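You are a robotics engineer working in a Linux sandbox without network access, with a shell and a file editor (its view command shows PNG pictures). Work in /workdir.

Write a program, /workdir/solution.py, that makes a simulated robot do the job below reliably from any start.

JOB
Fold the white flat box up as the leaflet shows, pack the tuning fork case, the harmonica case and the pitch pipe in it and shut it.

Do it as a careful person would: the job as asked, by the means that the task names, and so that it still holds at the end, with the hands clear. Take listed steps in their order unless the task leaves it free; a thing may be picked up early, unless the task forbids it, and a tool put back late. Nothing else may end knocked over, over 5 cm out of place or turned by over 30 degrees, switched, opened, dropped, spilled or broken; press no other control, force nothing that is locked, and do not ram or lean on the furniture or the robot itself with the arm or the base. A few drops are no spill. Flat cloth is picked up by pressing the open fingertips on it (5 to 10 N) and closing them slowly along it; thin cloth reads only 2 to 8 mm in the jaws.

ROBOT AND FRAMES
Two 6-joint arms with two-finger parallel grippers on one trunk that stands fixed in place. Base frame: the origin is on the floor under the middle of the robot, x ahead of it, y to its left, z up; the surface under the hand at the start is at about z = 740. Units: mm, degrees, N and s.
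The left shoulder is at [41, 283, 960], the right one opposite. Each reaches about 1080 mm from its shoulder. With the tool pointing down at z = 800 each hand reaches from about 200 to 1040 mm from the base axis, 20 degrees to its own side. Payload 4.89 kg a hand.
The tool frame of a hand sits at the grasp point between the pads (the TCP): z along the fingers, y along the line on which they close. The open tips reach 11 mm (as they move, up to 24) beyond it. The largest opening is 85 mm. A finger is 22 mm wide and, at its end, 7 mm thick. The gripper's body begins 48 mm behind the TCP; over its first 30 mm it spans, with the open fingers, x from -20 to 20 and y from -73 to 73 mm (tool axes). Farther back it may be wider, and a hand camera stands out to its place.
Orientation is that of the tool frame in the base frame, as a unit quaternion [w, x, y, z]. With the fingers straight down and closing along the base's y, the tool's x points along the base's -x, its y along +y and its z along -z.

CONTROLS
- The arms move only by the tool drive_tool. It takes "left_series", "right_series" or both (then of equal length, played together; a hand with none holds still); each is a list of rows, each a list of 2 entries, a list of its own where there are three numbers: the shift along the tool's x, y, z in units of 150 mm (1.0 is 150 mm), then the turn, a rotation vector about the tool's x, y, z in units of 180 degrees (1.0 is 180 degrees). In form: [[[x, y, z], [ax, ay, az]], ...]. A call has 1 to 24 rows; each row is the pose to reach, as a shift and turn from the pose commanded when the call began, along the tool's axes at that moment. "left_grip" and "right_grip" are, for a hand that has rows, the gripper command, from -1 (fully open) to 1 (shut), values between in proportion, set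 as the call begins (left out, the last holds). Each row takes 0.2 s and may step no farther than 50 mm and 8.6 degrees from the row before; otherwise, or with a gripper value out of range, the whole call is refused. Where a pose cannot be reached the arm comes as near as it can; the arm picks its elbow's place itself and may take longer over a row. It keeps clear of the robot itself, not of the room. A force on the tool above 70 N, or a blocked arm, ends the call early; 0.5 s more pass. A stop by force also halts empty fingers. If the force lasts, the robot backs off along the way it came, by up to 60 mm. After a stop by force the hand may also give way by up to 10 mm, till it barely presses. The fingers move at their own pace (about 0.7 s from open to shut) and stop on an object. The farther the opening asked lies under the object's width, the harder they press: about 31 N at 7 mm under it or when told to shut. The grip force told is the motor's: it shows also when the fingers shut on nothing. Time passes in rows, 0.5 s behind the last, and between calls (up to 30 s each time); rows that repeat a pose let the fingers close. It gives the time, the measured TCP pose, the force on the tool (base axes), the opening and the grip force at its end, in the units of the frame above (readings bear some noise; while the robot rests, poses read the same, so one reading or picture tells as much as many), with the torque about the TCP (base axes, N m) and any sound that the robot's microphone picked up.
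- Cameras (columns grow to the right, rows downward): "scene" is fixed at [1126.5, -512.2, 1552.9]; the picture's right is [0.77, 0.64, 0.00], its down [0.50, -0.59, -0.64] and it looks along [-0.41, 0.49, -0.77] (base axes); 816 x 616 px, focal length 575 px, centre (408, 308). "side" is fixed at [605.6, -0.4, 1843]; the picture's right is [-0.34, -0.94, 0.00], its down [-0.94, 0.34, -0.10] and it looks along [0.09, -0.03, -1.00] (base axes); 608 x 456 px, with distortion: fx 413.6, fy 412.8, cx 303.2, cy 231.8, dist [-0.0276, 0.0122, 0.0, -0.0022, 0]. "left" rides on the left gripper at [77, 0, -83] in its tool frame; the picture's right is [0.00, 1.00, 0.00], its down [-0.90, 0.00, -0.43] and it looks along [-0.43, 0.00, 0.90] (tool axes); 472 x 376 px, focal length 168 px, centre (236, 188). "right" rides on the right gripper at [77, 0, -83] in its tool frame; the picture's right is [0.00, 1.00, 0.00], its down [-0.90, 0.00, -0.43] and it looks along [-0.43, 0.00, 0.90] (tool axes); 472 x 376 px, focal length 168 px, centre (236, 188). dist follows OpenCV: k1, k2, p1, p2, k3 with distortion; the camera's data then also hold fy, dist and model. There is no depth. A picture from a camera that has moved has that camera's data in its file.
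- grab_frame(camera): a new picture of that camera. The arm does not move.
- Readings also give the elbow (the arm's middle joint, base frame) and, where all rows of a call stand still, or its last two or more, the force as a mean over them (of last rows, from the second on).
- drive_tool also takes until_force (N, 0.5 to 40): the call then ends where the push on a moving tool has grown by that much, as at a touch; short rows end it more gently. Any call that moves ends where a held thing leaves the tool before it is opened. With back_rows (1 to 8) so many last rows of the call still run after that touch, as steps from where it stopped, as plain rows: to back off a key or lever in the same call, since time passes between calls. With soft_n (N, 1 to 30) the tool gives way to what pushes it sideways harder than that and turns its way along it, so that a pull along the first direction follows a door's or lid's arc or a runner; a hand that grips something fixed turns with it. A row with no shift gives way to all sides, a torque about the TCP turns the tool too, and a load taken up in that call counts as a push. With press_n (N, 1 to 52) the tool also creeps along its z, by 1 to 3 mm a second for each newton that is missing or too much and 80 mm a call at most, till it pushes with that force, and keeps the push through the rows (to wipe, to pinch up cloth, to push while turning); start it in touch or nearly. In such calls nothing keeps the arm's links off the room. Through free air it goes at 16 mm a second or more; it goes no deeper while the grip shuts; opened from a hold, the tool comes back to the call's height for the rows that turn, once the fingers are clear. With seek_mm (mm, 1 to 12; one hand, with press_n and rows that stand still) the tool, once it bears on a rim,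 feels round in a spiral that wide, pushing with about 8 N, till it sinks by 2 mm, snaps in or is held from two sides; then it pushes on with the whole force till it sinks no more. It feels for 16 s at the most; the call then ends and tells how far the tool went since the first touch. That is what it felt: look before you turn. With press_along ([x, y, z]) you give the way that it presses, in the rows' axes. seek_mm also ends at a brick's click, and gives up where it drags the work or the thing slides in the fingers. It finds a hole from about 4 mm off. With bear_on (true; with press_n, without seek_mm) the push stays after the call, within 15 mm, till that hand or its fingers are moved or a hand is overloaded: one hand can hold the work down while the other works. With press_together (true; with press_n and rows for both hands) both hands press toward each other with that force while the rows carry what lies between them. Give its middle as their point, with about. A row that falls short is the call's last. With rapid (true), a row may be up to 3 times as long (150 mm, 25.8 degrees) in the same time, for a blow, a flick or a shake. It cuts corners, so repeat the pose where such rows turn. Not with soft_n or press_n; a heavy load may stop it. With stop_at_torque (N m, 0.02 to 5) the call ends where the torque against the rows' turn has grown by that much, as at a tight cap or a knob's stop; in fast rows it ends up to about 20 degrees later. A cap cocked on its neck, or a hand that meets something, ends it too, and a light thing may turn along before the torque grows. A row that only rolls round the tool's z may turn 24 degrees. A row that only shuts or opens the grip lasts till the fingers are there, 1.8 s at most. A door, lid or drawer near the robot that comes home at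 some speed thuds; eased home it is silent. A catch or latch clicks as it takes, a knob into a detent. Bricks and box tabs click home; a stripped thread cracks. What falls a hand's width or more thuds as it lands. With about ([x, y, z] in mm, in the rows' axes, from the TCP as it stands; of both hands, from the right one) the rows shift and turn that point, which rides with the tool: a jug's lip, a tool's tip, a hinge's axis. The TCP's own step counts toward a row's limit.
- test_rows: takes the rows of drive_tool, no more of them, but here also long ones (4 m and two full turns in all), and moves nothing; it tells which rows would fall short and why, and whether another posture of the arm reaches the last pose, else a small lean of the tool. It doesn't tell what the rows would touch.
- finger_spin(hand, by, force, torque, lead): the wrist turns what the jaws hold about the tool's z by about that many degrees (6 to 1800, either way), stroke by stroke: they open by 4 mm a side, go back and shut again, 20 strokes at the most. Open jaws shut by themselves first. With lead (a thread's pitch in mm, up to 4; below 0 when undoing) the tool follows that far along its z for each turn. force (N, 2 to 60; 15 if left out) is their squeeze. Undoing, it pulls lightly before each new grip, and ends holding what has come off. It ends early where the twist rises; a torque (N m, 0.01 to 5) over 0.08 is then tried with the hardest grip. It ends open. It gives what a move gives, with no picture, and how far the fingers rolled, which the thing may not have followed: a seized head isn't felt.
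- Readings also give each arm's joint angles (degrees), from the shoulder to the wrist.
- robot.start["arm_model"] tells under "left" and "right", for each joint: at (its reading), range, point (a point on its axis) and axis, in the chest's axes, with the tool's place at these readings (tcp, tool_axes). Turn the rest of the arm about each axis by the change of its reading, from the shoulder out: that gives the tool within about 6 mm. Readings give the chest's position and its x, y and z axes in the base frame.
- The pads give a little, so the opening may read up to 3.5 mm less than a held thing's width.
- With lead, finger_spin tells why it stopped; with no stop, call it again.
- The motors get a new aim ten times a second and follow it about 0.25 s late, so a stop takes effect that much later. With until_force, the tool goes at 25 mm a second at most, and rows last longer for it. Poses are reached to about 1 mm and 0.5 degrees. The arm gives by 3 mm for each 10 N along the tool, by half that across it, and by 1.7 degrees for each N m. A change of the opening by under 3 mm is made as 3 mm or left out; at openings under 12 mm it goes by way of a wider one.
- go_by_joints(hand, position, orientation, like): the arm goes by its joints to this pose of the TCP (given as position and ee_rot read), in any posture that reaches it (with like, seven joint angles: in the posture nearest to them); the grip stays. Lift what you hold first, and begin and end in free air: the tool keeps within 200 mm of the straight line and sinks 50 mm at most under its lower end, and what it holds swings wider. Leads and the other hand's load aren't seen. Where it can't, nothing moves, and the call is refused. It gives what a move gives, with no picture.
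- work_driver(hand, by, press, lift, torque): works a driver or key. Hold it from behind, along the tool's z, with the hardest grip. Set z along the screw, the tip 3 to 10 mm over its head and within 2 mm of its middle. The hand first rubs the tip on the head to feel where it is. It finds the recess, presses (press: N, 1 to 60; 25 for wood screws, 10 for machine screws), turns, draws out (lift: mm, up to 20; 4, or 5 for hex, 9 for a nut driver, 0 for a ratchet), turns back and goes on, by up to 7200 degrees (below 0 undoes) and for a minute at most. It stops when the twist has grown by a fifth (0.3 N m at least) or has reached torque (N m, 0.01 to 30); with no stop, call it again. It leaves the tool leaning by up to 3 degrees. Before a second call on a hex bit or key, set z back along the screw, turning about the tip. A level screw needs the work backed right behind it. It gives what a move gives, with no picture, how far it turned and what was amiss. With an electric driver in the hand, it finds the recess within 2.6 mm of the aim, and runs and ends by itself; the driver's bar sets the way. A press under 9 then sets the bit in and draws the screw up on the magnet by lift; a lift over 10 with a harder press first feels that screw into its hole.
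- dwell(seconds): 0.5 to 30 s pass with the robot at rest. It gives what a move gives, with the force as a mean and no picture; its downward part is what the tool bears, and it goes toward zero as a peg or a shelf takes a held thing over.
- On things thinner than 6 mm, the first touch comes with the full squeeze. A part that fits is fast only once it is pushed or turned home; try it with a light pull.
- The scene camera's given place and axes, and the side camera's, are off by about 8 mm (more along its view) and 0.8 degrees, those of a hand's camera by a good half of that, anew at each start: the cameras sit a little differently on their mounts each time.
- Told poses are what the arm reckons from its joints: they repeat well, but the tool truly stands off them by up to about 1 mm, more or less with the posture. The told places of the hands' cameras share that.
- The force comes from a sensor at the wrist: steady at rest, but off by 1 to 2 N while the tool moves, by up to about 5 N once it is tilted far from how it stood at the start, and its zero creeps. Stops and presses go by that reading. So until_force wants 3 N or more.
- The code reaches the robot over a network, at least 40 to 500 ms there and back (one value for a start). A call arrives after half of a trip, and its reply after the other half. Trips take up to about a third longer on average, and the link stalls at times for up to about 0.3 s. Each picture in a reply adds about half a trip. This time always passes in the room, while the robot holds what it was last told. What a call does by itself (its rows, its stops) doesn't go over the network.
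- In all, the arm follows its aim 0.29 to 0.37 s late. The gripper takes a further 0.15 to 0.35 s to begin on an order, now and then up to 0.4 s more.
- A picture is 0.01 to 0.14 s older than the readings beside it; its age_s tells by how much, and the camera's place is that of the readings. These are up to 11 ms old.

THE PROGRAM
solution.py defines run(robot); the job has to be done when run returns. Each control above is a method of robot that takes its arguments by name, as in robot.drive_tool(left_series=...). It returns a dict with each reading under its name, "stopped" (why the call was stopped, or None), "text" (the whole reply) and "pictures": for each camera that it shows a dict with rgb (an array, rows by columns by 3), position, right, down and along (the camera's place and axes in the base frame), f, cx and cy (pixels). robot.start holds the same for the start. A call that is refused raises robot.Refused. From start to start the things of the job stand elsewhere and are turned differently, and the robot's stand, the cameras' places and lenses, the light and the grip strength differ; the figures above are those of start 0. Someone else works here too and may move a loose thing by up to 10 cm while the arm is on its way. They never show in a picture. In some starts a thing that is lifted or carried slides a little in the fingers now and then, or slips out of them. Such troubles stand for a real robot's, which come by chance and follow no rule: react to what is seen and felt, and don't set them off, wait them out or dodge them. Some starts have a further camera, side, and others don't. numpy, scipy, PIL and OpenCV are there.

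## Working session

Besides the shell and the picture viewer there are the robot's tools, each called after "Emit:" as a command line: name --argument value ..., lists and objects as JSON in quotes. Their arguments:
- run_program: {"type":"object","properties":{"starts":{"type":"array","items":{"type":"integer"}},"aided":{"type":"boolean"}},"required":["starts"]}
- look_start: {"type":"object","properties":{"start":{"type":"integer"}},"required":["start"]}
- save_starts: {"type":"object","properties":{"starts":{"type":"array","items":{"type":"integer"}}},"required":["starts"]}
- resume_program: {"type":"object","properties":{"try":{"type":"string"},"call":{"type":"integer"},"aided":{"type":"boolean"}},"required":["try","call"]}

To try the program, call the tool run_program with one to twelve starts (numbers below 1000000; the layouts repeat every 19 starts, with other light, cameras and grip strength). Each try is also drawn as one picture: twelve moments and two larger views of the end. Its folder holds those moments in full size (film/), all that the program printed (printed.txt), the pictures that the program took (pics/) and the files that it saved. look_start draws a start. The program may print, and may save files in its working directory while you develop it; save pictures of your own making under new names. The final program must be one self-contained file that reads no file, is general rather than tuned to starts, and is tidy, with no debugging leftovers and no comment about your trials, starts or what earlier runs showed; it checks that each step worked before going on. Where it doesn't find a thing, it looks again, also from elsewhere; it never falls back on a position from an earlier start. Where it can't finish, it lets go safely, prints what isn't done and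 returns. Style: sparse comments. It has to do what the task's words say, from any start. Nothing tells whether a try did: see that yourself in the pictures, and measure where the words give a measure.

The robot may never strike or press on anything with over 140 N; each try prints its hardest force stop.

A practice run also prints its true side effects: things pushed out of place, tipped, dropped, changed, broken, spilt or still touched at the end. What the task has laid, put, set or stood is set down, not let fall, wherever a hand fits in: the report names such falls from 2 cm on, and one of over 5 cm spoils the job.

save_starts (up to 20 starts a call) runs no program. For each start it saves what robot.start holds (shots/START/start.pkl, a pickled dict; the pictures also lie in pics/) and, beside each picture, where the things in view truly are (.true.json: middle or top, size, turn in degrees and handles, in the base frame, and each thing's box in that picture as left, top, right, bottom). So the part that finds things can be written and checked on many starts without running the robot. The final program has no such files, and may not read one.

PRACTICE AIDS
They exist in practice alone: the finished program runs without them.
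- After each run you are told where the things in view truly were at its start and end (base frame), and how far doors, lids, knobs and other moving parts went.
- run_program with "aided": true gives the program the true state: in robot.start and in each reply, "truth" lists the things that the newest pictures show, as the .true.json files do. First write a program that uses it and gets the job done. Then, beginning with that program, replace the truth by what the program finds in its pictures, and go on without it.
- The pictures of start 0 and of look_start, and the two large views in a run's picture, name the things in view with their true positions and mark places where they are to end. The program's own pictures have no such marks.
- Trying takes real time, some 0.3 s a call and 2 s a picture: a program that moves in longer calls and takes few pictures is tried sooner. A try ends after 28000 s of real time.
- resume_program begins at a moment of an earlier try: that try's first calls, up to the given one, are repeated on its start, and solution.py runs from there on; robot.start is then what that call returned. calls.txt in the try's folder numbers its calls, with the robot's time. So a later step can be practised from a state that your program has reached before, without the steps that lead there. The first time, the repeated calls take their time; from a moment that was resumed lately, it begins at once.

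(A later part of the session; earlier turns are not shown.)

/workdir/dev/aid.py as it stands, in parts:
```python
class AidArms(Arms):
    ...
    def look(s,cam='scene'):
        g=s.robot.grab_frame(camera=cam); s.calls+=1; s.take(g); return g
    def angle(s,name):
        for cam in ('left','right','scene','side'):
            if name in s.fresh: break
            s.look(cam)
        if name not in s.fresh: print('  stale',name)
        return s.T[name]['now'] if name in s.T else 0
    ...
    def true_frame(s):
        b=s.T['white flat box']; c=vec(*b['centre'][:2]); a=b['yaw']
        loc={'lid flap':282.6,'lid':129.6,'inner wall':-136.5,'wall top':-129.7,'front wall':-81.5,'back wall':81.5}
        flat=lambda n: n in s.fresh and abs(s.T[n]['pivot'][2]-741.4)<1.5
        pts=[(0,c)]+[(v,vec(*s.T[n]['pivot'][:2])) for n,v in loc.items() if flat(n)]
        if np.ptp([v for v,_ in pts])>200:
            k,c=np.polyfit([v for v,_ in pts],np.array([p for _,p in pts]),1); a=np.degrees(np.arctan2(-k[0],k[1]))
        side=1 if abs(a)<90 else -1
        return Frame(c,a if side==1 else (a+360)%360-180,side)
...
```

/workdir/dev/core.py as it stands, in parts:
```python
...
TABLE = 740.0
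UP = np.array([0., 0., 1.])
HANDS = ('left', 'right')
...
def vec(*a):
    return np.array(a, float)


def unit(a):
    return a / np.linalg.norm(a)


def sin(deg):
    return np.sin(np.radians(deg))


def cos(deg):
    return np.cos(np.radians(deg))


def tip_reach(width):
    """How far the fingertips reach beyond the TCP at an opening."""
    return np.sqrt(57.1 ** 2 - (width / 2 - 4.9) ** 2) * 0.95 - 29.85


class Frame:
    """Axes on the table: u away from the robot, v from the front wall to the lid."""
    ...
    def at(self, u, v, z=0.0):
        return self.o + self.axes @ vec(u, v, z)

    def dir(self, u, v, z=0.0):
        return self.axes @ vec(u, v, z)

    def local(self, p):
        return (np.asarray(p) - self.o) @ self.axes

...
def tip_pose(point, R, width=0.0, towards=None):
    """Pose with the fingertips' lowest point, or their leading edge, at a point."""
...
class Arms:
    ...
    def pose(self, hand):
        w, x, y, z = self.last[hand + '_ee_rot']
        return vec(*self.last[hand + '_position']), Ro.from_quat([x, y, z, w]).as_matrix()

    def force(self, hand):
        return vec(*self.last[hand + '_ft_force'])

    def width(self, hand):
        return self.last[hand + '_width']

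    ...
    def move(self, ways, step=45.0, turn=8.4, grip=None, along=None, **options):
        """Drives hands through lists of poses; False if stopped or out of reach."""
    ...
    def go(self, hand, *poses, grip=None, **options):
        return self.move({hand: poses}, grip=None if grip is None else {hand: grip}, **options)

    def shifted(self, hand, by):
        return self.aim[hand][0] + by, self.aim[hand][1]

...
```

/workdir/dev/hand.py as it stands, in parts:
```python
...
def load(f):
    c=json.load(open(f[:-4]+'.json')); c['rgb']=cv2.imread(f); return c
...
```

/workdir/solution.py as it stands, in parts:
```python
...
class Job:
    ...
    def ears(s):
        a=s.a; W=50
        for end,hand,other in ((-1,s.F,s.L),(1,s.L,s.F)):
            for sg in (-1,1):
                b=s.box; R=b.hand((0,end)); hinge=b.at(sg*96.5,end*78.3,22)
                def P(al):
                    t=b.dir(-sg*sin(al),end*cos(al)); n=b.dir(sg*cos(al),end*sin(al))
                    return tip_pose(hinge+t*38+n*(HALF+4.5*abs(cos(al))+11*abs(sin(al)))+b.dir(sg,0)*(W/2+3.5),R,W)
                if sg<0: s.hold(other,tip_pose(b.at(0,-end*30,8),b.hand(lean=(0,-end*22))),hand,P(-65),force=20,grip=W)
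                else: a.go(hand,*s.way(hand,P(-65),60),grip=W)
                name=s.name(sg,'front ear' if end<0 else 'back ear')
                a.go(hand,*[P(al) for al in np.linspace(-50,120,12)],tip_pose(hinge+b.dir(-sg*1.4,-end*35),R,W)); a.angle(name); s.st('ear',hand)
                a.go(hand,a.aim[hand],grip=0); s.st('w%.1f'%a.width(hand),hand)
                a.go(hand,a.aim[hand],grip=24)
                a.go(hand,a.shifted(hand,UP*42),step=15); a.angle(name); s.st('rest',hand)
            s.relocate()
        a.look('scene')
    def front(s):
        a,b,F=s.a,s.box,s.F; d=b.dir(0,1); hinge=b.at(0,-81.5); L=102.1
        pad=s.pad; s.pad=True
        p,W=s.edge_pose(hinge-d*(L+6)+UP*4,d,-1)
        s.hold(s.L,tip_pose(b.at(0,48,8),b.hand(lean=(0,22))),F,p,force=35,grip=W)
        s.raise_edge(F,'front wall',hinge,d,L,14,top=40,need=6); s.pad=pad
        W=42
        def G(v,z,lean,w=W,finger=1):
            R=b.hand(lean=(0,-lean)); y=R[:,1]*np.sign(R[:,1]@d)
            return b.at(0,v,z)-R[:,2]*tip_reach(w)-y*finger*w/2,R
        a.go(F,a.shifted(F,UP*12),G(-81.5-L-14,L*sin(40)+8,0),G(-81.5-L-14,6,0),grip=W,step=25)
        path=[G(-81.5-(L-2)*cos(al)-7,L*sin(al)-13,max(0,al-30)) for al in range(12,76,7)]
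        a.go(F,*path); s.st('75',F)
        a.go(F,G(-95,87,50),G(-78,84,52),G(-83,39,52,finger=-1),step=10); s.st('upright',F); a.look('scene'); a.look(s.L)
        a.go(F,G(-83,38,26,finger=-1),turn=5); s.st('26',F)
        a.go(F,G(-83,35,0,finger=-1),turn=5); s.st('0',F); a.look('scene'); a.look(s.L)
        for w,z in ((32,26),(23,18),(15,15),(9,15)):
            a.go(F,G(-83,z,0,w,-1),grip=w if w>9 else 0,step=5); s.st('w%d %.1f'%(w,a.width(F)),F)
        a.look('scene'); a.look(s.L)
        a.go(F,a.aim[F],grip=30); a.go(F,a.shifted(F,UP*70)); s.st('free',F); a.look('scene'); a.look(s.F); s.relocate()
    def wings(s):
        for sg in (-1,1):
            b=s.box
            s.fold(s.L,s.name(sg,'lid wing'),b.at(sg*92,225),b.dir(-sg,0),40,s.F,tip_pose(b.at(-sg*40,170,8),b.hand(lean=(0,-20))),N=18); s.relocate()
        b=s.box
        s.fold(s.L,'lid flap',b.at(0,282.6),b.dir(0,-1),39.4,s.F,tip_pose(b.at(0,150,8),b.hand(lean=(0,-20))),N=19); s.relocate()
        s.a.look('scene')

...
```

```bash
cd /workdir; sed -n 1,62p runs/010_start15/printed.txt | cut -c1-170; echo; sed -n 3,9p runs/010_start11/printed.txt | cut -c1-170;  sed -n 30,52p runs/010_start11/printed.txt | cut -c1-170
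```

```text
pressed   #2 t5 r[ -2.  -43.4  27. ] F[-4.3 -3.2 10.2] l[ 18.4 234.7  27.3] F[-4.8  2.6 10.8] |  d[ 0.6 -0.1] 0.1
dragged   #3 t8 r[  0.6 -43.9  27.1] F[ 5.7 -2.7 21.6] l[ 18.3 235.1  27.6] F[ 2.9  2.5 11.3] |  d[19.9  0.3] 4.4
hold      #7 t16 l[45.4 40.2 24.6] F[-11.3   3.6  38.4] |  d[-0.1 -0.2] -0.0
probe     #8 t18 r[-160.8  -25.1   21.1] F[-0.2  0.4  0.3] |  d[ 0.3 -0.2] 0.0
lifted    #9 t22 r[-136.   -26.    54.7] F[-7.8 -2.   1.6] | ls=47 d[ 4.7 -0.5] 0.4
let go    #10 t24 r[-161.1  -24.6   53.3] F[0.  0.1 0.3] | ls=20 d[ 4.7 -0.5] 0.4
160       #12 t29 r[-71.  -25.   40.2] F[-0.1  0.   0.3] | ls=20 d[ 4.7 -0.5] 0.4
flat      #13 t30 r[-67.7 -24.9  28.7] F[-0.4  0.3  0.6] | ls=20 d[ 4.7 -0.5] 0.4
rest      #14 t32 r[-128.8  -24.9   59.2] F[0.  0.  0.3] | ls=20 d[ 4.7 -0.5] 0.4
hold      #17 t40 l[-44.9  40.1  24.3] F[-10.8   4.9  40. ] | ls=20 d[-2.   0.6] -0.0
probe     #18 t42 r[161.3 -24.6  23.7] F[1.1 1.3 2.7] | ls=20 d[-2.   0.4] -0.0
lifted    #19 t46 r[139.4 -25.6  57.5] F[ 8.5 -0.6  2.5] | ls=20 rs=45 d[-2. -0.] -0.3
let go    #20 t48 r[160.3 -24.2  51.1] F[-0.1  0.2  0.3] | ls=20 rs=18 d[-2.  -0.2] -0.3
160       #22 t54 r[ 74.8 -24.6  49. ] F[ 6.1 -0.9 17.1] | ls=20 rbe=-16 rfe=-16 rs=143 d[-1.8 -0.3] -0.4
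flat      #23 t55 r[ 71.2 -24.7  43.3] F[-0.7 -0.9 27.6] | ls=20 rbe=-48 rfe=-48 rs=153 d[-1.8 -0.3] -0.4
rest      #24 t57 r[129.9 -25.3  59.3] F[-0.3  0.2  0.1] | ls=20 rbe=-35 rfe=-35 rs=82 d[-1.8 -0.5] -0.4
hold      #27 t65 l[-0.  39.1 25.2] F[-5.7  1.9 19.8] | ls=20 rbe=-35 rfe=-34 rs=82 d[0.1 0.4] 0.1
ear       #28 t69 r[-95.  -43.7  42.6] F[-0.3  0.   0.1] | ls=20 rbe=-35 rfe=-34 rs=82 d[0.1 0.4] 0.1
w0.0      #29 t71 r[-95.5 -43.6  42.4] F[ 0.2 -0.   0.2] | ls=20 rbe=-35 rfe=-34 rs=82 d[0.3 0.4] -0.0
rest      #31 t74 r[-94.7 -43.8  84.1] F[ 0.2 -0.2  0.5] | ls=20 rbe=-35 rfe=-34 rs=82 d[0.3 0.3] -0.1
ear       #33 t80 r[ 95.2 -43.6  42.1] F[-0.4 -0.6  0.7] | ls=20 rbe=-35 rfe=148 rs=81 d[0.7 0.2] -0.2
w9.7      #34 t82 r[ 94.6 -43.   43. ] F[-2.   0.3  1.5] | ls=20 rbe=-35 rfe=172 rs=90 d[1.1 0.2] 0.0
rest      #36 t85 r[ 95.6 -42.7  84.5] F[-0.2 -0.1  0.2] | ls=20 rbe=-35 rfe=94 rs=81 d[1.4 0.2] 0.0
hold      #39 t93 r[  0.4 -39.3  25. ] F[-6.5 -0.4 19.4] | ls=20 rbe=-34 rfe=92 rs=81 d[-0.4  0.7] 0.1
ear       #40 t96 l[-95.6  43.6  43.4] F[-0.  -0.4 -0.3] | ls=20 rbe=-34 rfe=92 rs=81 d[-0.4  0.7] 0.1
w0.0      #41 t98 l[-95.2  43.4  43.1] F[ 0.1 -0.  -0.3] | ls=20 rbe=-34 rfe=92 rs=81 d[-0.4  0.7] 0.1
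rest      #43 t101 l[-95.9  43.2  85.7] F[-0.8  0.6 -0.9] | ls=20 rbe=-34 rfe=92 rs=81 d[-0.4  0.7] 0.1
ear       #45 t108 l[95.5 44.5 43.2] F[-0.7 -0.2 -0.5] | ls=20 rbe=148 rfe=92 rs=78 d[-0.4  0.7] 0.1
w9.2      #46 t110 l[94.4 44.9 43. ] F[-3.5  0.1  0.2] | ls=20 rbe=172 rfe=92 rs=89 d[0.4 0.6] -0.1
rest      #48 t114 l[94.8 43.5 85.2] F[-0.4 -0.6 -0.5] | ls=20 rbe=94 rfe=92 rs=80 d[0.5 0.6] -0.1
hold      #52 t122 l[ 0.5 57.3 25. ] F[-9.4  3.4 34. ] | ls=20 rbe=92 rfe=92 rs=80 d[ 0.  -0.4] -0.0
probe     #53 t124 r[   0.3 -155.3   18.8] F[-0.9 -0.6  2. ] | ls=20 rbe=92 rfe=92 rs=80 d[ 0.  -0.5] -0.0
lifted    #54 t128 r[  -0.5 -117.9   84.3] F[-0.4 -0.3  0.3] | fw=1 ls=20 rbe=92 rfe=92 rs=80 d[ 0.6 -0.4] -0.1
let go    #55 t130 r[   0.8 -155.7   78.1] F[-0.4 -0.3  0.4] | fw=1 ls=20 rbe=92 rfe=92 rs=80 d[ 0.7 -0.4] -0.2
probe     #57 t133 r[   0.9 -155.1   18.8] F[ 0.3 -0.   1.8] | fw=1 ls=20 rbe=92 rfe=92 rs=80 d[ 0.7 -0.6] -0.2
lifted    #58 t137 r[   0.6 -119.9   83.9] F[-0.5  0.   0. ] | fw=2 iw=-1 ls=20 rbe=92 rfe=92 rs=80 wt=-1 d[1.4 0.2] -0.0
let go    #59 t139 r[   0.6 -155.5   79. ] F[-0.5  0.3  0.3] | fw=2 iw=-1 ls=20 rbe=92 rfe=92 rs=80 wt=-1 d[1.4 0.2] -0.0
probe     #61 t142 r[   0.2 -155.6   18.7] F[ 0.5 -0.   1.7] | fw=2 iw=-1 ls=20 rbe=92 rfe=92 rs=80 wt=-1 d[ 1.5 -0.1] -0.2
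lifted    #62 t146 r[   0.7 -117.3   85.1] F[ 0.7 -4.8  2.1] | fw=32 iw=12 ls=20 rbe=92 rfe=92 rs=80 wt=13 d[1.6 1.1] -0.2
let go    #63 t148 r[  -0.3 -154.9   78.5] F[-0.4  0.1  0.2] | fw=9 ls=20 rbe=92 rfe=92 rs=80 d[1.6 1.1] -0.2
75        #65 t153 r[  -0.3 -144.7   87. ] F[-0.4 -0.5 -1.6] | fw=11 iw=1 ls=20 rbe=92 rfe=92 rs=80 wt=1 d[1.9 0.8] -0.2
upright   #66 t156 r[ -0.9 -87.5  69.4] F[-0.3 -0.7 -1.8] | fw=11 iw=1 ls=20 rbe=92 rfe=92 rs=80 wt=1 d[1.9 0.8] -0.2
26        #69 t158 r[  0.5 -74.1  67.4] F[-0.3 -0.7 -0.6] | fw=11 iw=1 ls=20 rbe=92 rfe=92 rs=80 wt=1 d[2.  0.8] -0.3
0         #70 t160 r[  0.  -61.7  57.4] F[-0.4 -0.1  0.4] | fw=11 iw=1 ls=20 rbe=92 rfe=92 rs=80 wt=1 d[2.  0.8] -0.3
w32 31.9  #73 t162 r[ -0.2 -67.2  49.8] F[-0.3  0.3  0.4] | fw=11 iw=1 ls=20 rbe=92 rfe=92 rs=80 wt=1 d[2.2 0.7] -0.5
w23 23.1  #74 t164 r[ -0.1 -71.4  42.3] F[-0.4  0.4  0.8] | fw=11 iw=1 ls=20 rbe=92 rfe=92 rs=80 wt=1 d[2.2 0.7] -0.5
w15 15.1  #75 t166 r[ -0.1 -75.7  39.7] F[-0.6  0.3  0.5] | fw=11 iw=1 ls=20 rbe=92 rfe=92 rs=80 wt=1 d[2.2 0.5] -0.5
w9 0.0    #76 t167 r[ -0.1 -78.2  39.6] F[-0.5  0.2  0.4] | fw=11 iw=1 ls=20 rbe=92 rfe=92 rs=80 wt=1 d[2.2 0.5] -0.5
free      #80 t171 r[ -0.5 -78.9 109.6] F[-0.4  0.2  0.4] | fw=11 iw=1 ls=20 rbe=92 rfe=92 rs=80 wt=1 d[2.2 0.5] -0.5
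hold      #85 t179 r[ 39.4 160.8  24.5] F[-11.   -7.5  38.8] | fw=11 iw~1 ls=20 rbe=92 rfe=92 rs=80 wt~1 d[-1.3  0.4] 0.3
probe     #86 t181 l[-149.3  225.    22.5] F[ 0.  -0.9 -0.4] | fw=11 iw~1 ls=20 rbe=92 rfe=92 rs=80 wt~1 d[-1.3  0.4] 0.3
lifted    #87 t185 l[-127.9  225.5   49.7] F[-9.2  3.7  0.8] | fw=11 iw~1 llw=46 ls=20 rbe=92 rfe=92 rs=80 wt~1 d[2.1 1.2] -0.1
let go    #88 t186 l[-147.3  224.7   47.9] F[-0.4  0.3 -0.1] | fw=11 iw~1 llw=19 ls=20 rbe=92 rfe=92 rs=80 wt~1 d[2.1 1.2] -0.1
160       #90 t192 l[-74.  224.9  39.2] F[-1.1 -0.9  4.4] | fw=11 iw~1 llw=154 ls=20 rbe=92 rfe=92 rs=80 wt~1 d[2.1 1.2] -0.1
flat      #91 t193 l[-71.1 225.   30.6] F[-0.8 -0.3  5.6] | fw=11 iw~1 llw=172 ls=20 rbe=92 rfe=92 rs=80 wt~1 d[2.1 1.2] -0.1
rest      #92 t195 l[-121.5  224.7   51.6] F[-0.3 -0.5 -0.3] | fw=11 iw~1 llw=89 ls=20 rbe=92 rfe=92 rs=80 wt~1 d[2.1 1.2] -0.1
hold      #95 t202 r[-40.2 161.4  24.7] F[-12.1  -5.   40.2] | fw=11 iw~1 llw=89 ls=20 rbe=92 rfe=92 rs=80 wt~1 d[-2.  -0.6] -0.0
probe     #96 t204 l[149.  225.6  24. ] F[-0.  -0.5  0.3] | fw=11 iw~1 llw=89 ls=20 rbe=92 rfe=92 rs=80 wt~1 d[-2.  -0.6] -0.0
lifted    #97 t208 l[127.6 226.2  54.3] F[8.  1.1 1. ] | fw=11 iw~1 llw=89 ls=20 rbe=92 rfe=92 rlw=49 rs=80 wt~1 d[-1.3 -0.1] 0.3
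let go    #98 t210 l[147.2 224.5  44.4] F[-0.4 -0.2 -0.7] | fw=11 iw~1 llw=89 ls=20 rbe=92 rfe=92 rlw=21 rs=80 wt~1 d[-1.3 -0.1] 0.3
160       #100 t215 l[ 74.4 224.9  40.3] F[ 0.6 -0.1  2.7] | fw=11 iw~1 llw=89 ls=20 rbe=92 rfe=92 rlw=154 rs=80 wt~1 d[-1.3 -0.1] 0.3
flat      #101 t216 l[ 72.1 224.6  30.9] F[-1.3  1.1  5. ] | fw=11 iw~1 llw=89 ls=20 rbe=92 rfe=92 rlw=172 rs=80 wt~1 d[-1.3 -0.1] 0.3

hold      #7 t16 l[45.3 41.  24.5] F[-10.2   0.6  38.5] |  d[-0.  -0.7] 0.0
probe     #8 t18 r[-162.4  -26.    21.3] F[-0.  -0.8  0.5] |  d[ 0.2 -0.7] 0.0
lifted    #9 t22 r[-136.8  -26.1   54.7] F[-6.2 -3.8  0.2] | ls=46 d[ 4. -0.] 0.5
let go    #10 t23 r[-160.5  -24.4   53.1] F[ 0.4 -0.3 -0.2] | ls=19 d[ 4. -0.] 0.5
160       #12 t28 r[-70.9 -25.2  40.2] F[ 0.3 -0.5  0.7] | ls=20 d[ 3.9 -0.7] 0.5
flat      #13 t30 r[-68.1 -25.3  28.5] F[ 0.4 -0.3  0.4] | ls=20 d[ 3.9 -0.7] 0.5
rest      #14 t32 r[-128.4  -25.2   59.5] F[ 0.5 -0.5  0.6] | ls=20 d[ 4.  -0.8] 0.5
rest      #48 t110 l[94.2 43.9 84.7] F[-0.4  0.1 -0.2] | ls=20 rbe=94 rfe=92 rs=79 d[0.3 0.2] -0.1
hold      #52 t118 l[ 0.2 57.4 25. ] F[-7.4  0.6 34.9] | ls=20 rbe=92 rfe=92 rs=79 d[0.1 0. ] -0.1
probe     #53 t120 r[  -0.  -155.3   18.9] F[ 0.2  0.1 -0.3] | ls=20 rbe=92 rfe=92 rs=79 d[ 0.1 -0.2] -0.1
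lifted    #54 t124 r[  -0.7 -118.6   84.1] F[ 0.5 -0.2 -1.2] | fw=1 ls=20 rbe=92 rfe=92 rs=79 d[0.4 0. ] -0.1
let go    #55 t126 r[   0.6 -155.9   79.4] F[-0.  -0.5  0.2] | fw=1 ls=20 rbe=92 rfe=92 rs=79 d[ 0.4 -0.2] -0.1
probe     #57 t129 r[   0.1 -156.    19.2] F[-0.  -0.2  0.2] | fw=1 ls=20 rbe=92 rfe=92 rs=79 d[ 0.6 -0.7] -0.2
lifted    #58 t133 r[   0.2 -121.2   84.6] F[ 0.2 -0.6 -0.4] | fw=2 iw=-1 ls=20 rbe=92 rfe=92 rs=79 wt=-1 d[ 1.  -0.1] -0.1
let go    #59 t135 r[   0.3 -155.6   78.5] F[0.5 0.3 0.6] | fw=2 iw=-1 ls=20 rbe=92 rfe=92 rs=79 wt=-1 d[ 1.  -0.1] -0.1
probe     #61 t138 r[   0.5 -155.5   19. ] F[-0.2 -0.2  1. ] | fw=2 iw=-1 ls=20 rbe=92 rfe=92 rs=79 wt=-1 d[ 1.  -0.5] -0.1
lifted    #62 t142 r[   0.4 -119.1   84.8] F[ 1.6 -2.9 -0.1] | fw=32 iw=11 ls=20 rbe=92 rfe=92 rs=79 wt=12 d[1.2 0.2] -0.2
let go    #63 t145 r[   0.5 -154.7   78.1] F[ 0.5  0.8 -0.5] | fw=9 ls=20 rbe=92 rfe=92 rs=79 d[1.3 0.2] -0.5
75        #65 t150 r[   0.3 -143.6   85.4] F[ 0.8  0.1 -0.4] | fw=10 ls=20 rbe=92 rfe=92 rs=79 d[1.3 0.2] -0.5
upright   #66 t152 r[  0.5 -86.3  68.8] F[ 0.6 -0.3  0.1] | fw=10 ls=20 rbe=92 rfe=92 rs=79 d[1.3 0.2] -0.5
26        #69 t155 r[  0.3 -72.7  66.6] F[ 1.2 -0.2  0.1] | fw=10 ls=20 rbe=92 rfe=92 rs=79 d[ 1.3 -0.1] -0.5
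0         #70 t157 r[  0.6 -61.   56.6] F[ 0.8 -0.6 -0.4] | fw=10 ls=20 rbe=92 rfe=92 rs=79 d[ 1.3 -0.1] -0.5
w32 32.5  #73 t160 r[  0.2 -65.5  48.5] F[-0.2 -0.1 -0.3] | fw=10 ls=20 rbe=92 rfe=92 rs=79 d[ 1.3 -0.1] -0.5
w23 23.2  #74 t161 r[  0.3 -70.1  41.4] F[ 0.4 -0.3  0.2] | fw=10 ls=20 rbe=92 rfe=92 rs=79 d[ 1.3 -0.1] -0.5
w15 15.2  #75 t163 r[  0.3 -74.6  38.3] F[ 0.5 -0.6 -0.5] | fw=10 ls=20 rbe=92 rfe=92 rs=79 d[ 1.3 -0.1] -0.5
w9 0.0    #76 t164 r[  0.3 -77.6  38.8] F[ 0.4 -0.3  0.1] | fw=10 ls=20 rbe=92 rfe=92 rs=79 d[ 1.3 -0.1] -0.5
free      #80 t168 r[  0.  -78.2 108.9] F[-0.2  0.6 -0.4] | fw=10 ls=20 rbe=92 rfe=92 rs=79 d[ 1.3 -0.1] -0.5
hold      #85 t175 r[ 40.9 162.5  25.2] F[-9.  -6.3 39.2] | fw=10 ls=20 rbe=92 rfe=92 rs=79 d[-1.  0.] 0.0
probe     #86 t178 l[-148.7  224.9   20.7] F[-0.4  0.3  0.5] | fw=10 ls=20 rbe=92 rfe=92 rs=79 d[-1.  0.] 0.0
lifted    #87 t182 l[-127.3  226.3   49.6] F[-9.1  2.8  2.6] | fw=10 llw=48 ls=20 rbe=92 rfe=92 rs=79 d[2.3 0.9] -0.3
```

```bash
cd /workdir && python3 - <<'E'
import json,glob,numpy as np
for s in range(19):
    T={}
    for f in glob.glob(f'shots/{s}/pics/*.true.json'):
        for t in json.load(open(f))['things']: T[t['name']]=t
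    b=T.get('white flat box'); 
    o='%2d box %4.0f %4.0f %4.0f'%(s,*b['centre'][:2],b['yaw'])
    for n in ('tuning fork case','harmonica case','pitch pipe'):
        t=T.get(n); o+=' | '+('%4.0f %4.0f %4.0f'%(*t['centre'][:2],(t['yaw']+90)%180-90) if t else 'none')
    print(o, [n for n in T if not n.startswith('white') and n not in ('tuning fork case','harmonica case','pitch pipe')])
E
python3 -c "
import pickle; m=pickle.load(open('shots/0/start.pkl','rb'))['arm_model']; print(m['left']['range'])"
```

```text
 0 box  808  -11    2 |  805  409   58 |  864 -349  -27 |  667 -214   57 []
 1 box  793  -28   26 |  794  371  -77 |  737 -357   -7 | 1031 -286   54 []
 2 box  616   74  179 |  705  345  -13 |  853 -453   -4 |  597 -407    2 []
 3 box  706  -64   24 |  860  430  -72 |  746 -302   59 |  854 -306   55 []
 4 box  682 -114   15 |  608  295   20 |  605 -416   25 |  792 -398  -47 []
 5 box  784  138  124 |  601  315  -63 |  644 -291   29 |  845 -280  -23 []
 6 box  642  105    4 |  675  518  -69 |  618 -307   22 |  906 -155   25 []
 7 box  736   -9  -14 |  824  396   -8 |  831 -275   70 |  659 -227  -35 []
 8 box  752   59   50 |  702  476  -24 |  621 -311   69 |  931 -316  -90 []
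 9 box  789   48   13 |  644  455   -6 |  750 -268  -18 |  562 -186  -30 []
10 box  649  -17  -15 |  699  382  -61 |  569 -386   49 |  712 -326  -22 []
11 box  626  -86    7 |  589  314   24 |  631 -410   -2 |  814 -390   47 []
12 box  651   56  158 |  744  345    2 |  672 -348  -60 |  783 -339  -75 []
13 box  755  -45    8 |  769  392   80 |  716 -313  -62 |  832 -331   19 []
14 box  728 -148   33 |  697  410  -81 |  692 -453  -82 |  859 -472   59 []
15 box  747  -39   12 |  679  365  -30 |  703 -301    4 |  877 -372   14 []
16 box  692   88 -158 |  834  394  -66 |  972 -353   76 |  803 -354  -33 []
17 box  838 -138   30 |  830  258   -8 |  712 -384   68 |  805 -430  -40 []
18 box  621  124 -165 |  794  427  -64 |  620 -300  -79 |  857 -231  -31 []
[[-170.0, 170.0], [-95.0, 112.0], [0.0, 0.0], [2.0, 164.0], [-66.0, 273.0], [-170.0, 170.0], [-175.0, 175.0]]
```

```bash
cd /workdir && cat > dev/mech.py <<'E'
DRY=False
HALF=1.4
class Failed(Exception): pass
ITEMS={'tuning fork case':(30,20,(-14,52),0),'harmonica case':(34,24,(-31,-26),0),'pitch pipe':(54,18,(54,2),-25)}
class Job:
    def __init__(s,robot):
        s.a=AidArms(robot); s.a.unsure=set(HANDS)
        for c in ('scene','left','right','side'):
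            if 'white flat box' not in s.a.T: s.a.look(c)
        s.box=s.a.true_frame()
        s.F,s.L=('right','left') if s.box.side==1 else ('left','right')
    def relocate(s):
        if not DRY: s.box=s.a.true_frame()
    def st(s,tag,*h): s.a.st(tag,s.box,*h)
    def way(s,hand,pose,z=85):
        p,R=s.a.aim[hand]; top=TABLE+z+24
        return [(vec(*p[:2],max(p[2],top)),R),(vec(*pose[0][:2],max(pose[0][2],top)),pose[1]),pose]
    def drag(s,goal):
        a,b=s.a,s.box
        def poses(f,z): return {s.F:tip_pose(f.at(0,-40,z),f.hand(lean=(-8,-12))),s.L:tip_pose(f.at(20,230,z),f.hand(lean=(-8,12)))}
        a.move({h:s.way(h,p)[1:] for h,p in poses(b,6).items()},grip={s.F:0,s.L:0})
        a.move({h:[a.aim[h]]*6 for h in HANDS},press_n=12)
        z={h:a.aim[h][0][2]-p[0][2] for h,p in poses(b,0).items()}
        fs=[Frame(b.o+(goal.o-b.o)*t,b.heading+(goal.heading-b.heading)*t,b.side) for t in np.linspace(0,1,7)[1:]]
        a.move({h:[poses(f,z[h])[h] for f in fs] for h in HANDS},step=8,press_n=12); s.box=goal; s.st('dragged',s.F,s.L)
        a.move({h:[a.shifted(h,UP*30)] for h in HANDS},step=15); s.relocate()
    def rise(s,z=85): s.a.move({h:s.way(h,s.a.aim[h],z)[:1] for h in HANDS})
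    def station(s,poses,grip,z=85):
        s.rise(z); ways={}
        for h,p in poses.items():
            w=s.way(h,p,z); back=s.box.dir(0,-1 if h==s.F else 1)*45
            ways[h]=[(w[0][0]+back,w[0][1]),(w[1][0]+back,w[1][1]),w[1],w[2]]
        s.a.move(ways,grip=grip)
    def press(s,hand,force):
        s.a.go(hand,*[s.a.aim[hand]]*6,press_n=force,along=-UP,bear_on=True)
    def holding(s,hand,u,v,lean=22): return tip_pose(s.box.at(u,v,8),s.box.hand(lean=(0,-lean if hand==s.F else lean)))
    def fold(s,hand,name,hinge,d,L,hpose,N=18,top=178,curl=1.,below=9):
        a,b=s.a,s.box; holder=s.L if hand==s.F else s.F
        R=b.hand((-1,0) if abs(d@b.dir(1,0))>.5 else (0,-1 if hand==s.F else 1))
        start=lambda z: tip_pose(hinge-d*(L+6)+UP*z,R,0,d)
        s.station({holder:hpose,hand:start(4)},{holder:0,hand:0}); s.press(holder,40)
        for k in range(3):
            a.go(hand,a.shifted(hand,-UP*7),step=2,until_force=4)
            low=a.aim[hand][0][2]; sink=1.5+max(0,-d[0])*N*.15
            a.go(hand,*[a.shifted(hand,-UP*sink)]*6,press_n=N,along=d)
            off=(a.pose(hand)[0]-start(0)[0])@d-6; s.st('edge%.1f'%off,hand)
            p0=a.aim[hand][0]; p0=vec(*p0[:2],low); r=L*curl
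            a.go(hand,*[(p0+d*r*(1-cos(al))+UP*r*sin(al),R) for al in np.linspace(0,45,10)[1:]],press_n=N,along=d); s.st('lifted',hand)
            if DRY or a.force(hand)@d<-2.5: break
            a.go(hand,a.shifted(hand,UP*8),start(L*.75+10),start(4),step=25); N+=3
        else: raise Failed('lift')
        if not DRY: hinge=hinge+d*off
        def P(al):
            if al<=90: q=-d*(L*cos(al)+HALF*sin(al))+UP*(HALF+L*sin(al)-HALF*cos(al)-below)
            else: r=L-below; q=-d*(r*cos(al)+HALF*sin(al))+UP*(HALF+r*sin(al)-HALF*cos(al))
            return tip_pose(hinge+q,R,0,d)
        a.go(hand,*[P(al) for al in np.linspace(56,top,13)],step=20); s.st('top',hand)
        a.go(hand,*[P(al) for al in np.linspace(top,65 if top>150 else 45,6)[1:]]); a.angle(name); s.st('rest',hand)
    def name(s,sg,part): return ('right ' if sg*s.box.side>0 else 'left ')+part
    def sides(s):
        for sg in (-1,1):
            b=s.box
            s.fold(s.F,s.name(sg,'side'),b.at(sg*96.5,-25),b.dir(-sg,0),48.2,s.holding(s.L,-sg*45,30,25)); s.relocate()
    def ears(s):
        a=s.a; W=50
        for end,hand,other in ((-1,s.F,s.L),(1,s.L,s.F)):
            for sg in (-1,1):
                b=s.box; R=b.hand((0,end)); hinge=b.at(sg*96.5,end*78.3,22)
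                def P(al):
                    t=b.dir(-sg*sin(al),end*cos(al)); n=b.dir(sg*cos(al),end*sin(al))
                    return tip_pose(hinge+t*38+n*(HALF+4.5*abs(cos(al))+11*abs(sin(al)))+b.dir(sg,0)*(W/2+3.5),R,W)
                if sg<0: s.station({other:s.holding(other,0,-end*30),hand:P(-65)},{other:0,hand:W}); s.press(other,20)
                else: a.go(hand,*s.way(hand,P(-65),60),grip=W)
                name=s.name(sg,'front ear' if end<0 else 'back ear')
                a.go(hand,*[P(al) for al in np.linspace(-50,120,12)],tip_pose(hinge+b.dir(-sg*2,-end*35),R,W))
                a.go(hand,a.aim[hand],grip=0); s.st('w%.1f'%a.width(hand),hand)
                a.go(hand,a.aim[hand],grip=24)
                a.go(hand,a.shifted(hand,UP*42),step=15)
            s.relocate()
    def front(s):
        a,b,F=s.a,s.box,s.F; d=b.dir(0,1)
        s.fold(F,'front wall',b.at(0,-81.5),d,102.1,s.holding(s.L,0,48),N=12,top=104,curl=.8,below=15); s.relocate()
    def roll(s):
        a,b,F=s.a,s.box,s.F; d=b.dir(0,1); W=42
        def G(v,z,lean,w=W):
            R=b.hand(lean=(0,-lean)); y=R[:,1]*np.sign(R[:,1]@d)
            return b.at(0,v,z)-R[:,2]*tip_reach(w)+y*w/2,R
        s.station({s.L:s.holding(s.L,0,52,28),F:G(-190,26,52)},{s.L:0,F:W},z=100); s.press(s.L,30)
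        a.go(F,G(-110,28,52),step=15); s.st('near',F); a.look('scene')
        a.go(F,G(-83,39,52),step=8); s.st('upright',F); a.look('scene'); a.look(s.L)
        a.go(F,G(-83,38,26),turn=5); s.st('26',F)
        a.go(F,G(-83,35,0),turn=5); s.st('0',F); a.look('scene'); a.look(s.L)
        for w,z in ((32,26),(23,18),(15,15),(9,15)):
            a.go(F,G(-83,z,0,w),grip=w if w>9 else 0,step=5); s.st('w%d %.1f'%(w,a.width(F)),F)
        a.look('scene'); a.look(s.L)
        a.go(F,a.aim[F],grip=30); a.go(F,a.shifted(F,UP*70)); a.look('scene'); a.look(s.F); s.st('free',F); s.relocate()
        if not DRY and a.angle('inner wall')<70: raise Failed('roll')
    def wings(s):
        for sg in (-1,1):
            b=s.box
            s.fold(s.L,s.name(sg,'lid wing'),b.at(sg*92,225),b.dir(-sg,0),40,s.holding(s.F,-sg*40,170,20)); s.relocate()
        b=s.box
        s.fold(s.L,'lid flap',b.at(0,282.6),b.dir(0,-1),39.4,s.holding(s.F,0,150,20)); s.relocate()
    def park(s,hand): return vec(600,330 if hand=='left' else -330,960),Frame((0,0),0,1).hand()
    def pack(s):
        a=s.a; s.rise(); a.move({h:[s.park(h)] for h in HANDS})
        for name,(w,h,spot,turn) in ITEMS.items():
            a.look('scene'); s.relocate(); b=s.box
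            if name not in a.fresh: a.look('side')
            t=a.T[name]; hand='left' if t['centre'][1]>0 else 'right'
            yaw=0 if name=='pitch pipe' else (t['yaw']+90)%180-90
            f=Frame(t['centre'],yaw,1); pick=tip_pose(f.at(0,0,5),f.hand(),w)
            a.go(hand,*s.way(hand,pick)[1:],grip=w+26)
            a.go(hand,a.aim[hand],grip=w-8); s.st('got%.1f'%a.width(hand),hand)
            put=lambda z: tip_pose(b.at(*spot,7.8+z),b.hand((-cos(turn),-sin(turn))),w)
            a.go(hand,*s.way(hand,put(4),72),step=30); s.st('over%.1f'%a.width(hand),hand)
            a.go(hand,put(-3),step=2,until_force=4); s.st('down',hand)
            a.go(hand,a.aim[hand],grip=w+7)
            a.go(hand,a.shifted(hand,UP*80),s.park(hand),step=30)
        a.look('scene'); print({n:s.box.local(a.T[n]['centre']) for n in ITEMS})
    def lid_point(s,back,lid,r,out=0):
        """A point r along the lid and out from its outer face, and the lid's direction."""
        b=s.box; t=b.dir(0,cos(back+lid),sin(back+lid)); n=b.dir(0,sin(back+lid),-cos(back+lid))
        return b.at(0,81.5+48.1*cos(back),HALF+48.1*sin(back))+t*r+n*out
    def raise_lid(s):
        a,F,L=s.a,s.F,s.L; s.relocate(); b=s.box
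        def H(al,w=3):
            R=b.hand(lean=(0,18-al*.8)); return s.lid_point(al,0,153,-17)-R[:,2]*tip_reach(w),R
        wall=tip_pose(b.at(0,-78.1,18),b.hand(),10)
        s.station({F:wall,L:H(0)},{F:30,L:34})
        a.move({h:[a.aim[h]] for h in HANDS},grip={F:0,L:0}); s.st('w%.1f %.1f'%(a.width(F),a.width(L)),F,L)
        a.go(L,*[H(al) for al in np.linspace(0,52,10)[1:]]); s.st('lid up',F,L); a.look('scene')
        a.go(L,*[H(al) for al in (42,32,24)])
        a.go(L,a.aim[L],grip=30); a.go(L,a.shifted(L,-a.aim[L][1][:,2]*45)); a.angle('back wall'); s.st('rest',L)
        def P(back,lid,r,lean):
            R=b.hand(lean=(0,lean)); n=unit(s.lid_point(back,lid,r,1)-s.lid_point(back,lid,r))
            corners=np.array([[0,y,tip_reach(0)] for y in (-7,7)])@R.T
            return s.lid_point(back,lid,r,HALF)-corners[np.argmin(corners@n)],R
        R=b.hand(lean=(0,40)); T=lambda v,z: (b.at(0,v,z)-R[:,2]*24.2,R)
        a.go(L,T(330,130),T(320,40),grip=0)
        way=[T(81.5+185*cos(al),185*sin(al)-12) for al in range(16,80,9)]
        a.go(L,*way,step=20); s.st('80',F,L); a.look('scene')
        a.go(L,*[P(90,be,130,30) for be in range(0,41,8)],step=20); s.st('40',F,L); a.look('scene')
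        s.P=P
        a.go(F,a.aim[F],grip=26)
        Rf=b.hand(lean=(0,-60))
        s.Q=lambda v,z: (b.at(0,v,z)-(np.array([[0,y,24.2] for y in (-7,7)])@Rf.T)[np.argmax(np.array([[0,y,24.2] for y in (-7,7)])@Rf.T@b.dir(0,1))],Rf)
        a.go(F,a.shifted(F,UP*45),a.shifted(F,UP*45+b.dir(0,-70)))
        a.go(F,s.Q(-110,68),grip=0)
    def shut(s):
        a,F,L=s.a,s.F,s.L; P,Q=s.P,s.Q
        a.go(L,*[P(90,be,125,25) for be in (48,56,64,73)],step=15); a.look('scene'); a.look(F); s.st('73',F,L)
        a.go(F,Q(-80,68),Q(-66,68),step=5); a.look(F); s.st('pushed',F,L); a.look('scene')
        a.move({L:[P(90,be,125,25) for be in (76,79)],F:[Q(-67,67),Q(-68,66)]},step=3); a.look(F); s.st('79',F,L)
        a.go(F,Q(-120,75)); a.look(F); s.st('in',F,L); a.look('scene')
        a.go(L,*[P(90,be,125,25) for be in (83,86,88)],step=4); s.st('88',L)
        a.go(L,P(90,93,125,25),step=2,until_force=20); s.st('home',L); a.look('scene')
        a.go(L,a.shifted(L,UP*60),step=8); a.look('scene'); a.look(F); s.st('free',L)

STAGES='drag sides ears front roll wings pack raise_lid shut'.split()
FROM,TO='drag','shut'
def run(robot):
    j=Job(robot)
    try:
        for n in STAGES[STAGES.index(FROM):STAGES.index(TO)+1]:
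            print('==',n,j.a.calls)
            if n=='drag':
                edge,y={626:(455,-95),747:(552,-50),755:(505,-40),651:(505,50),616:(447,70),789:(500,40)}[int(j.a.T['white flat box']['centre'][0])]
                j.drag(Frame((edge+115,y),0,j.box.side))
            else: getattr(j,n)()
    except Failed as e:
        print('FAIL',e); j.a.look()
E
cat dev/core.py dev/aid.py dev/mech.py > solution.py; python3 dev/mock.py 11 15 2
```

```text
start 11
   MOCK #141 raise_lid:328 ['right'] err 0.0 elbow 111 j6 12 low 895 gap 12 (0, [14, 9])
 time 268 calls 159
start 15
   MOCK #141 raise_lid:328 ['right'] err 0.0 elbow 92 j6 14 low 895 gap 12 (0, [14, 9])
 time 268 calls 159
start 2
   MOCK #146 raise_lid:328 ['left'] err 0.0 elbow 110 j6 15 low 895 gap 13 (0, [20, 3])
 time 274 calls 164
```

```bash
cd /workdir && python3 - <<'E'
s=open('dev/mech.py').read()
s=s.replace("[P(90,be,130,30) for be in range(0,41,8)],step=20); s.st('40',F,L)","[P(90,be,142,30) for be in (0,9,18)],step=20); s.st('18',F,L)")
s=s.replace("a.go(F,s.Q(-110,68),grip=0)","a.go(F,s.Q(-110,60),s.Q(-95,38),s.Q(-85,38),grip=0)")
s=s.replace("a.go(L,*[P(90,be,125,25) for be in (48,56,64,73)],step=15); a.look('scene'); a.look(F); s.st('73',F,L)",
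"a.go(L,*[P(90,be,142-(be-18)*.5,30) for be in range(23,74,5)],step=15); a.look('scene'); s.st('73',F,L)\n        a.go(F,Q(-100,38),Q(-100,68)); a.look(F)")
s=s.replace(",125,25)",",114.5,30)")
open('dev/mech.py','w').write(s)
E
cat dev/core.py dev/aid.py dev/mech.py > solution.py; python3 dev/mock.py 11 15 2
```

```text
start 11
 time 269 calls 160
start 15
 time 269 calls 160
start 2
 time 275 calls 165
```

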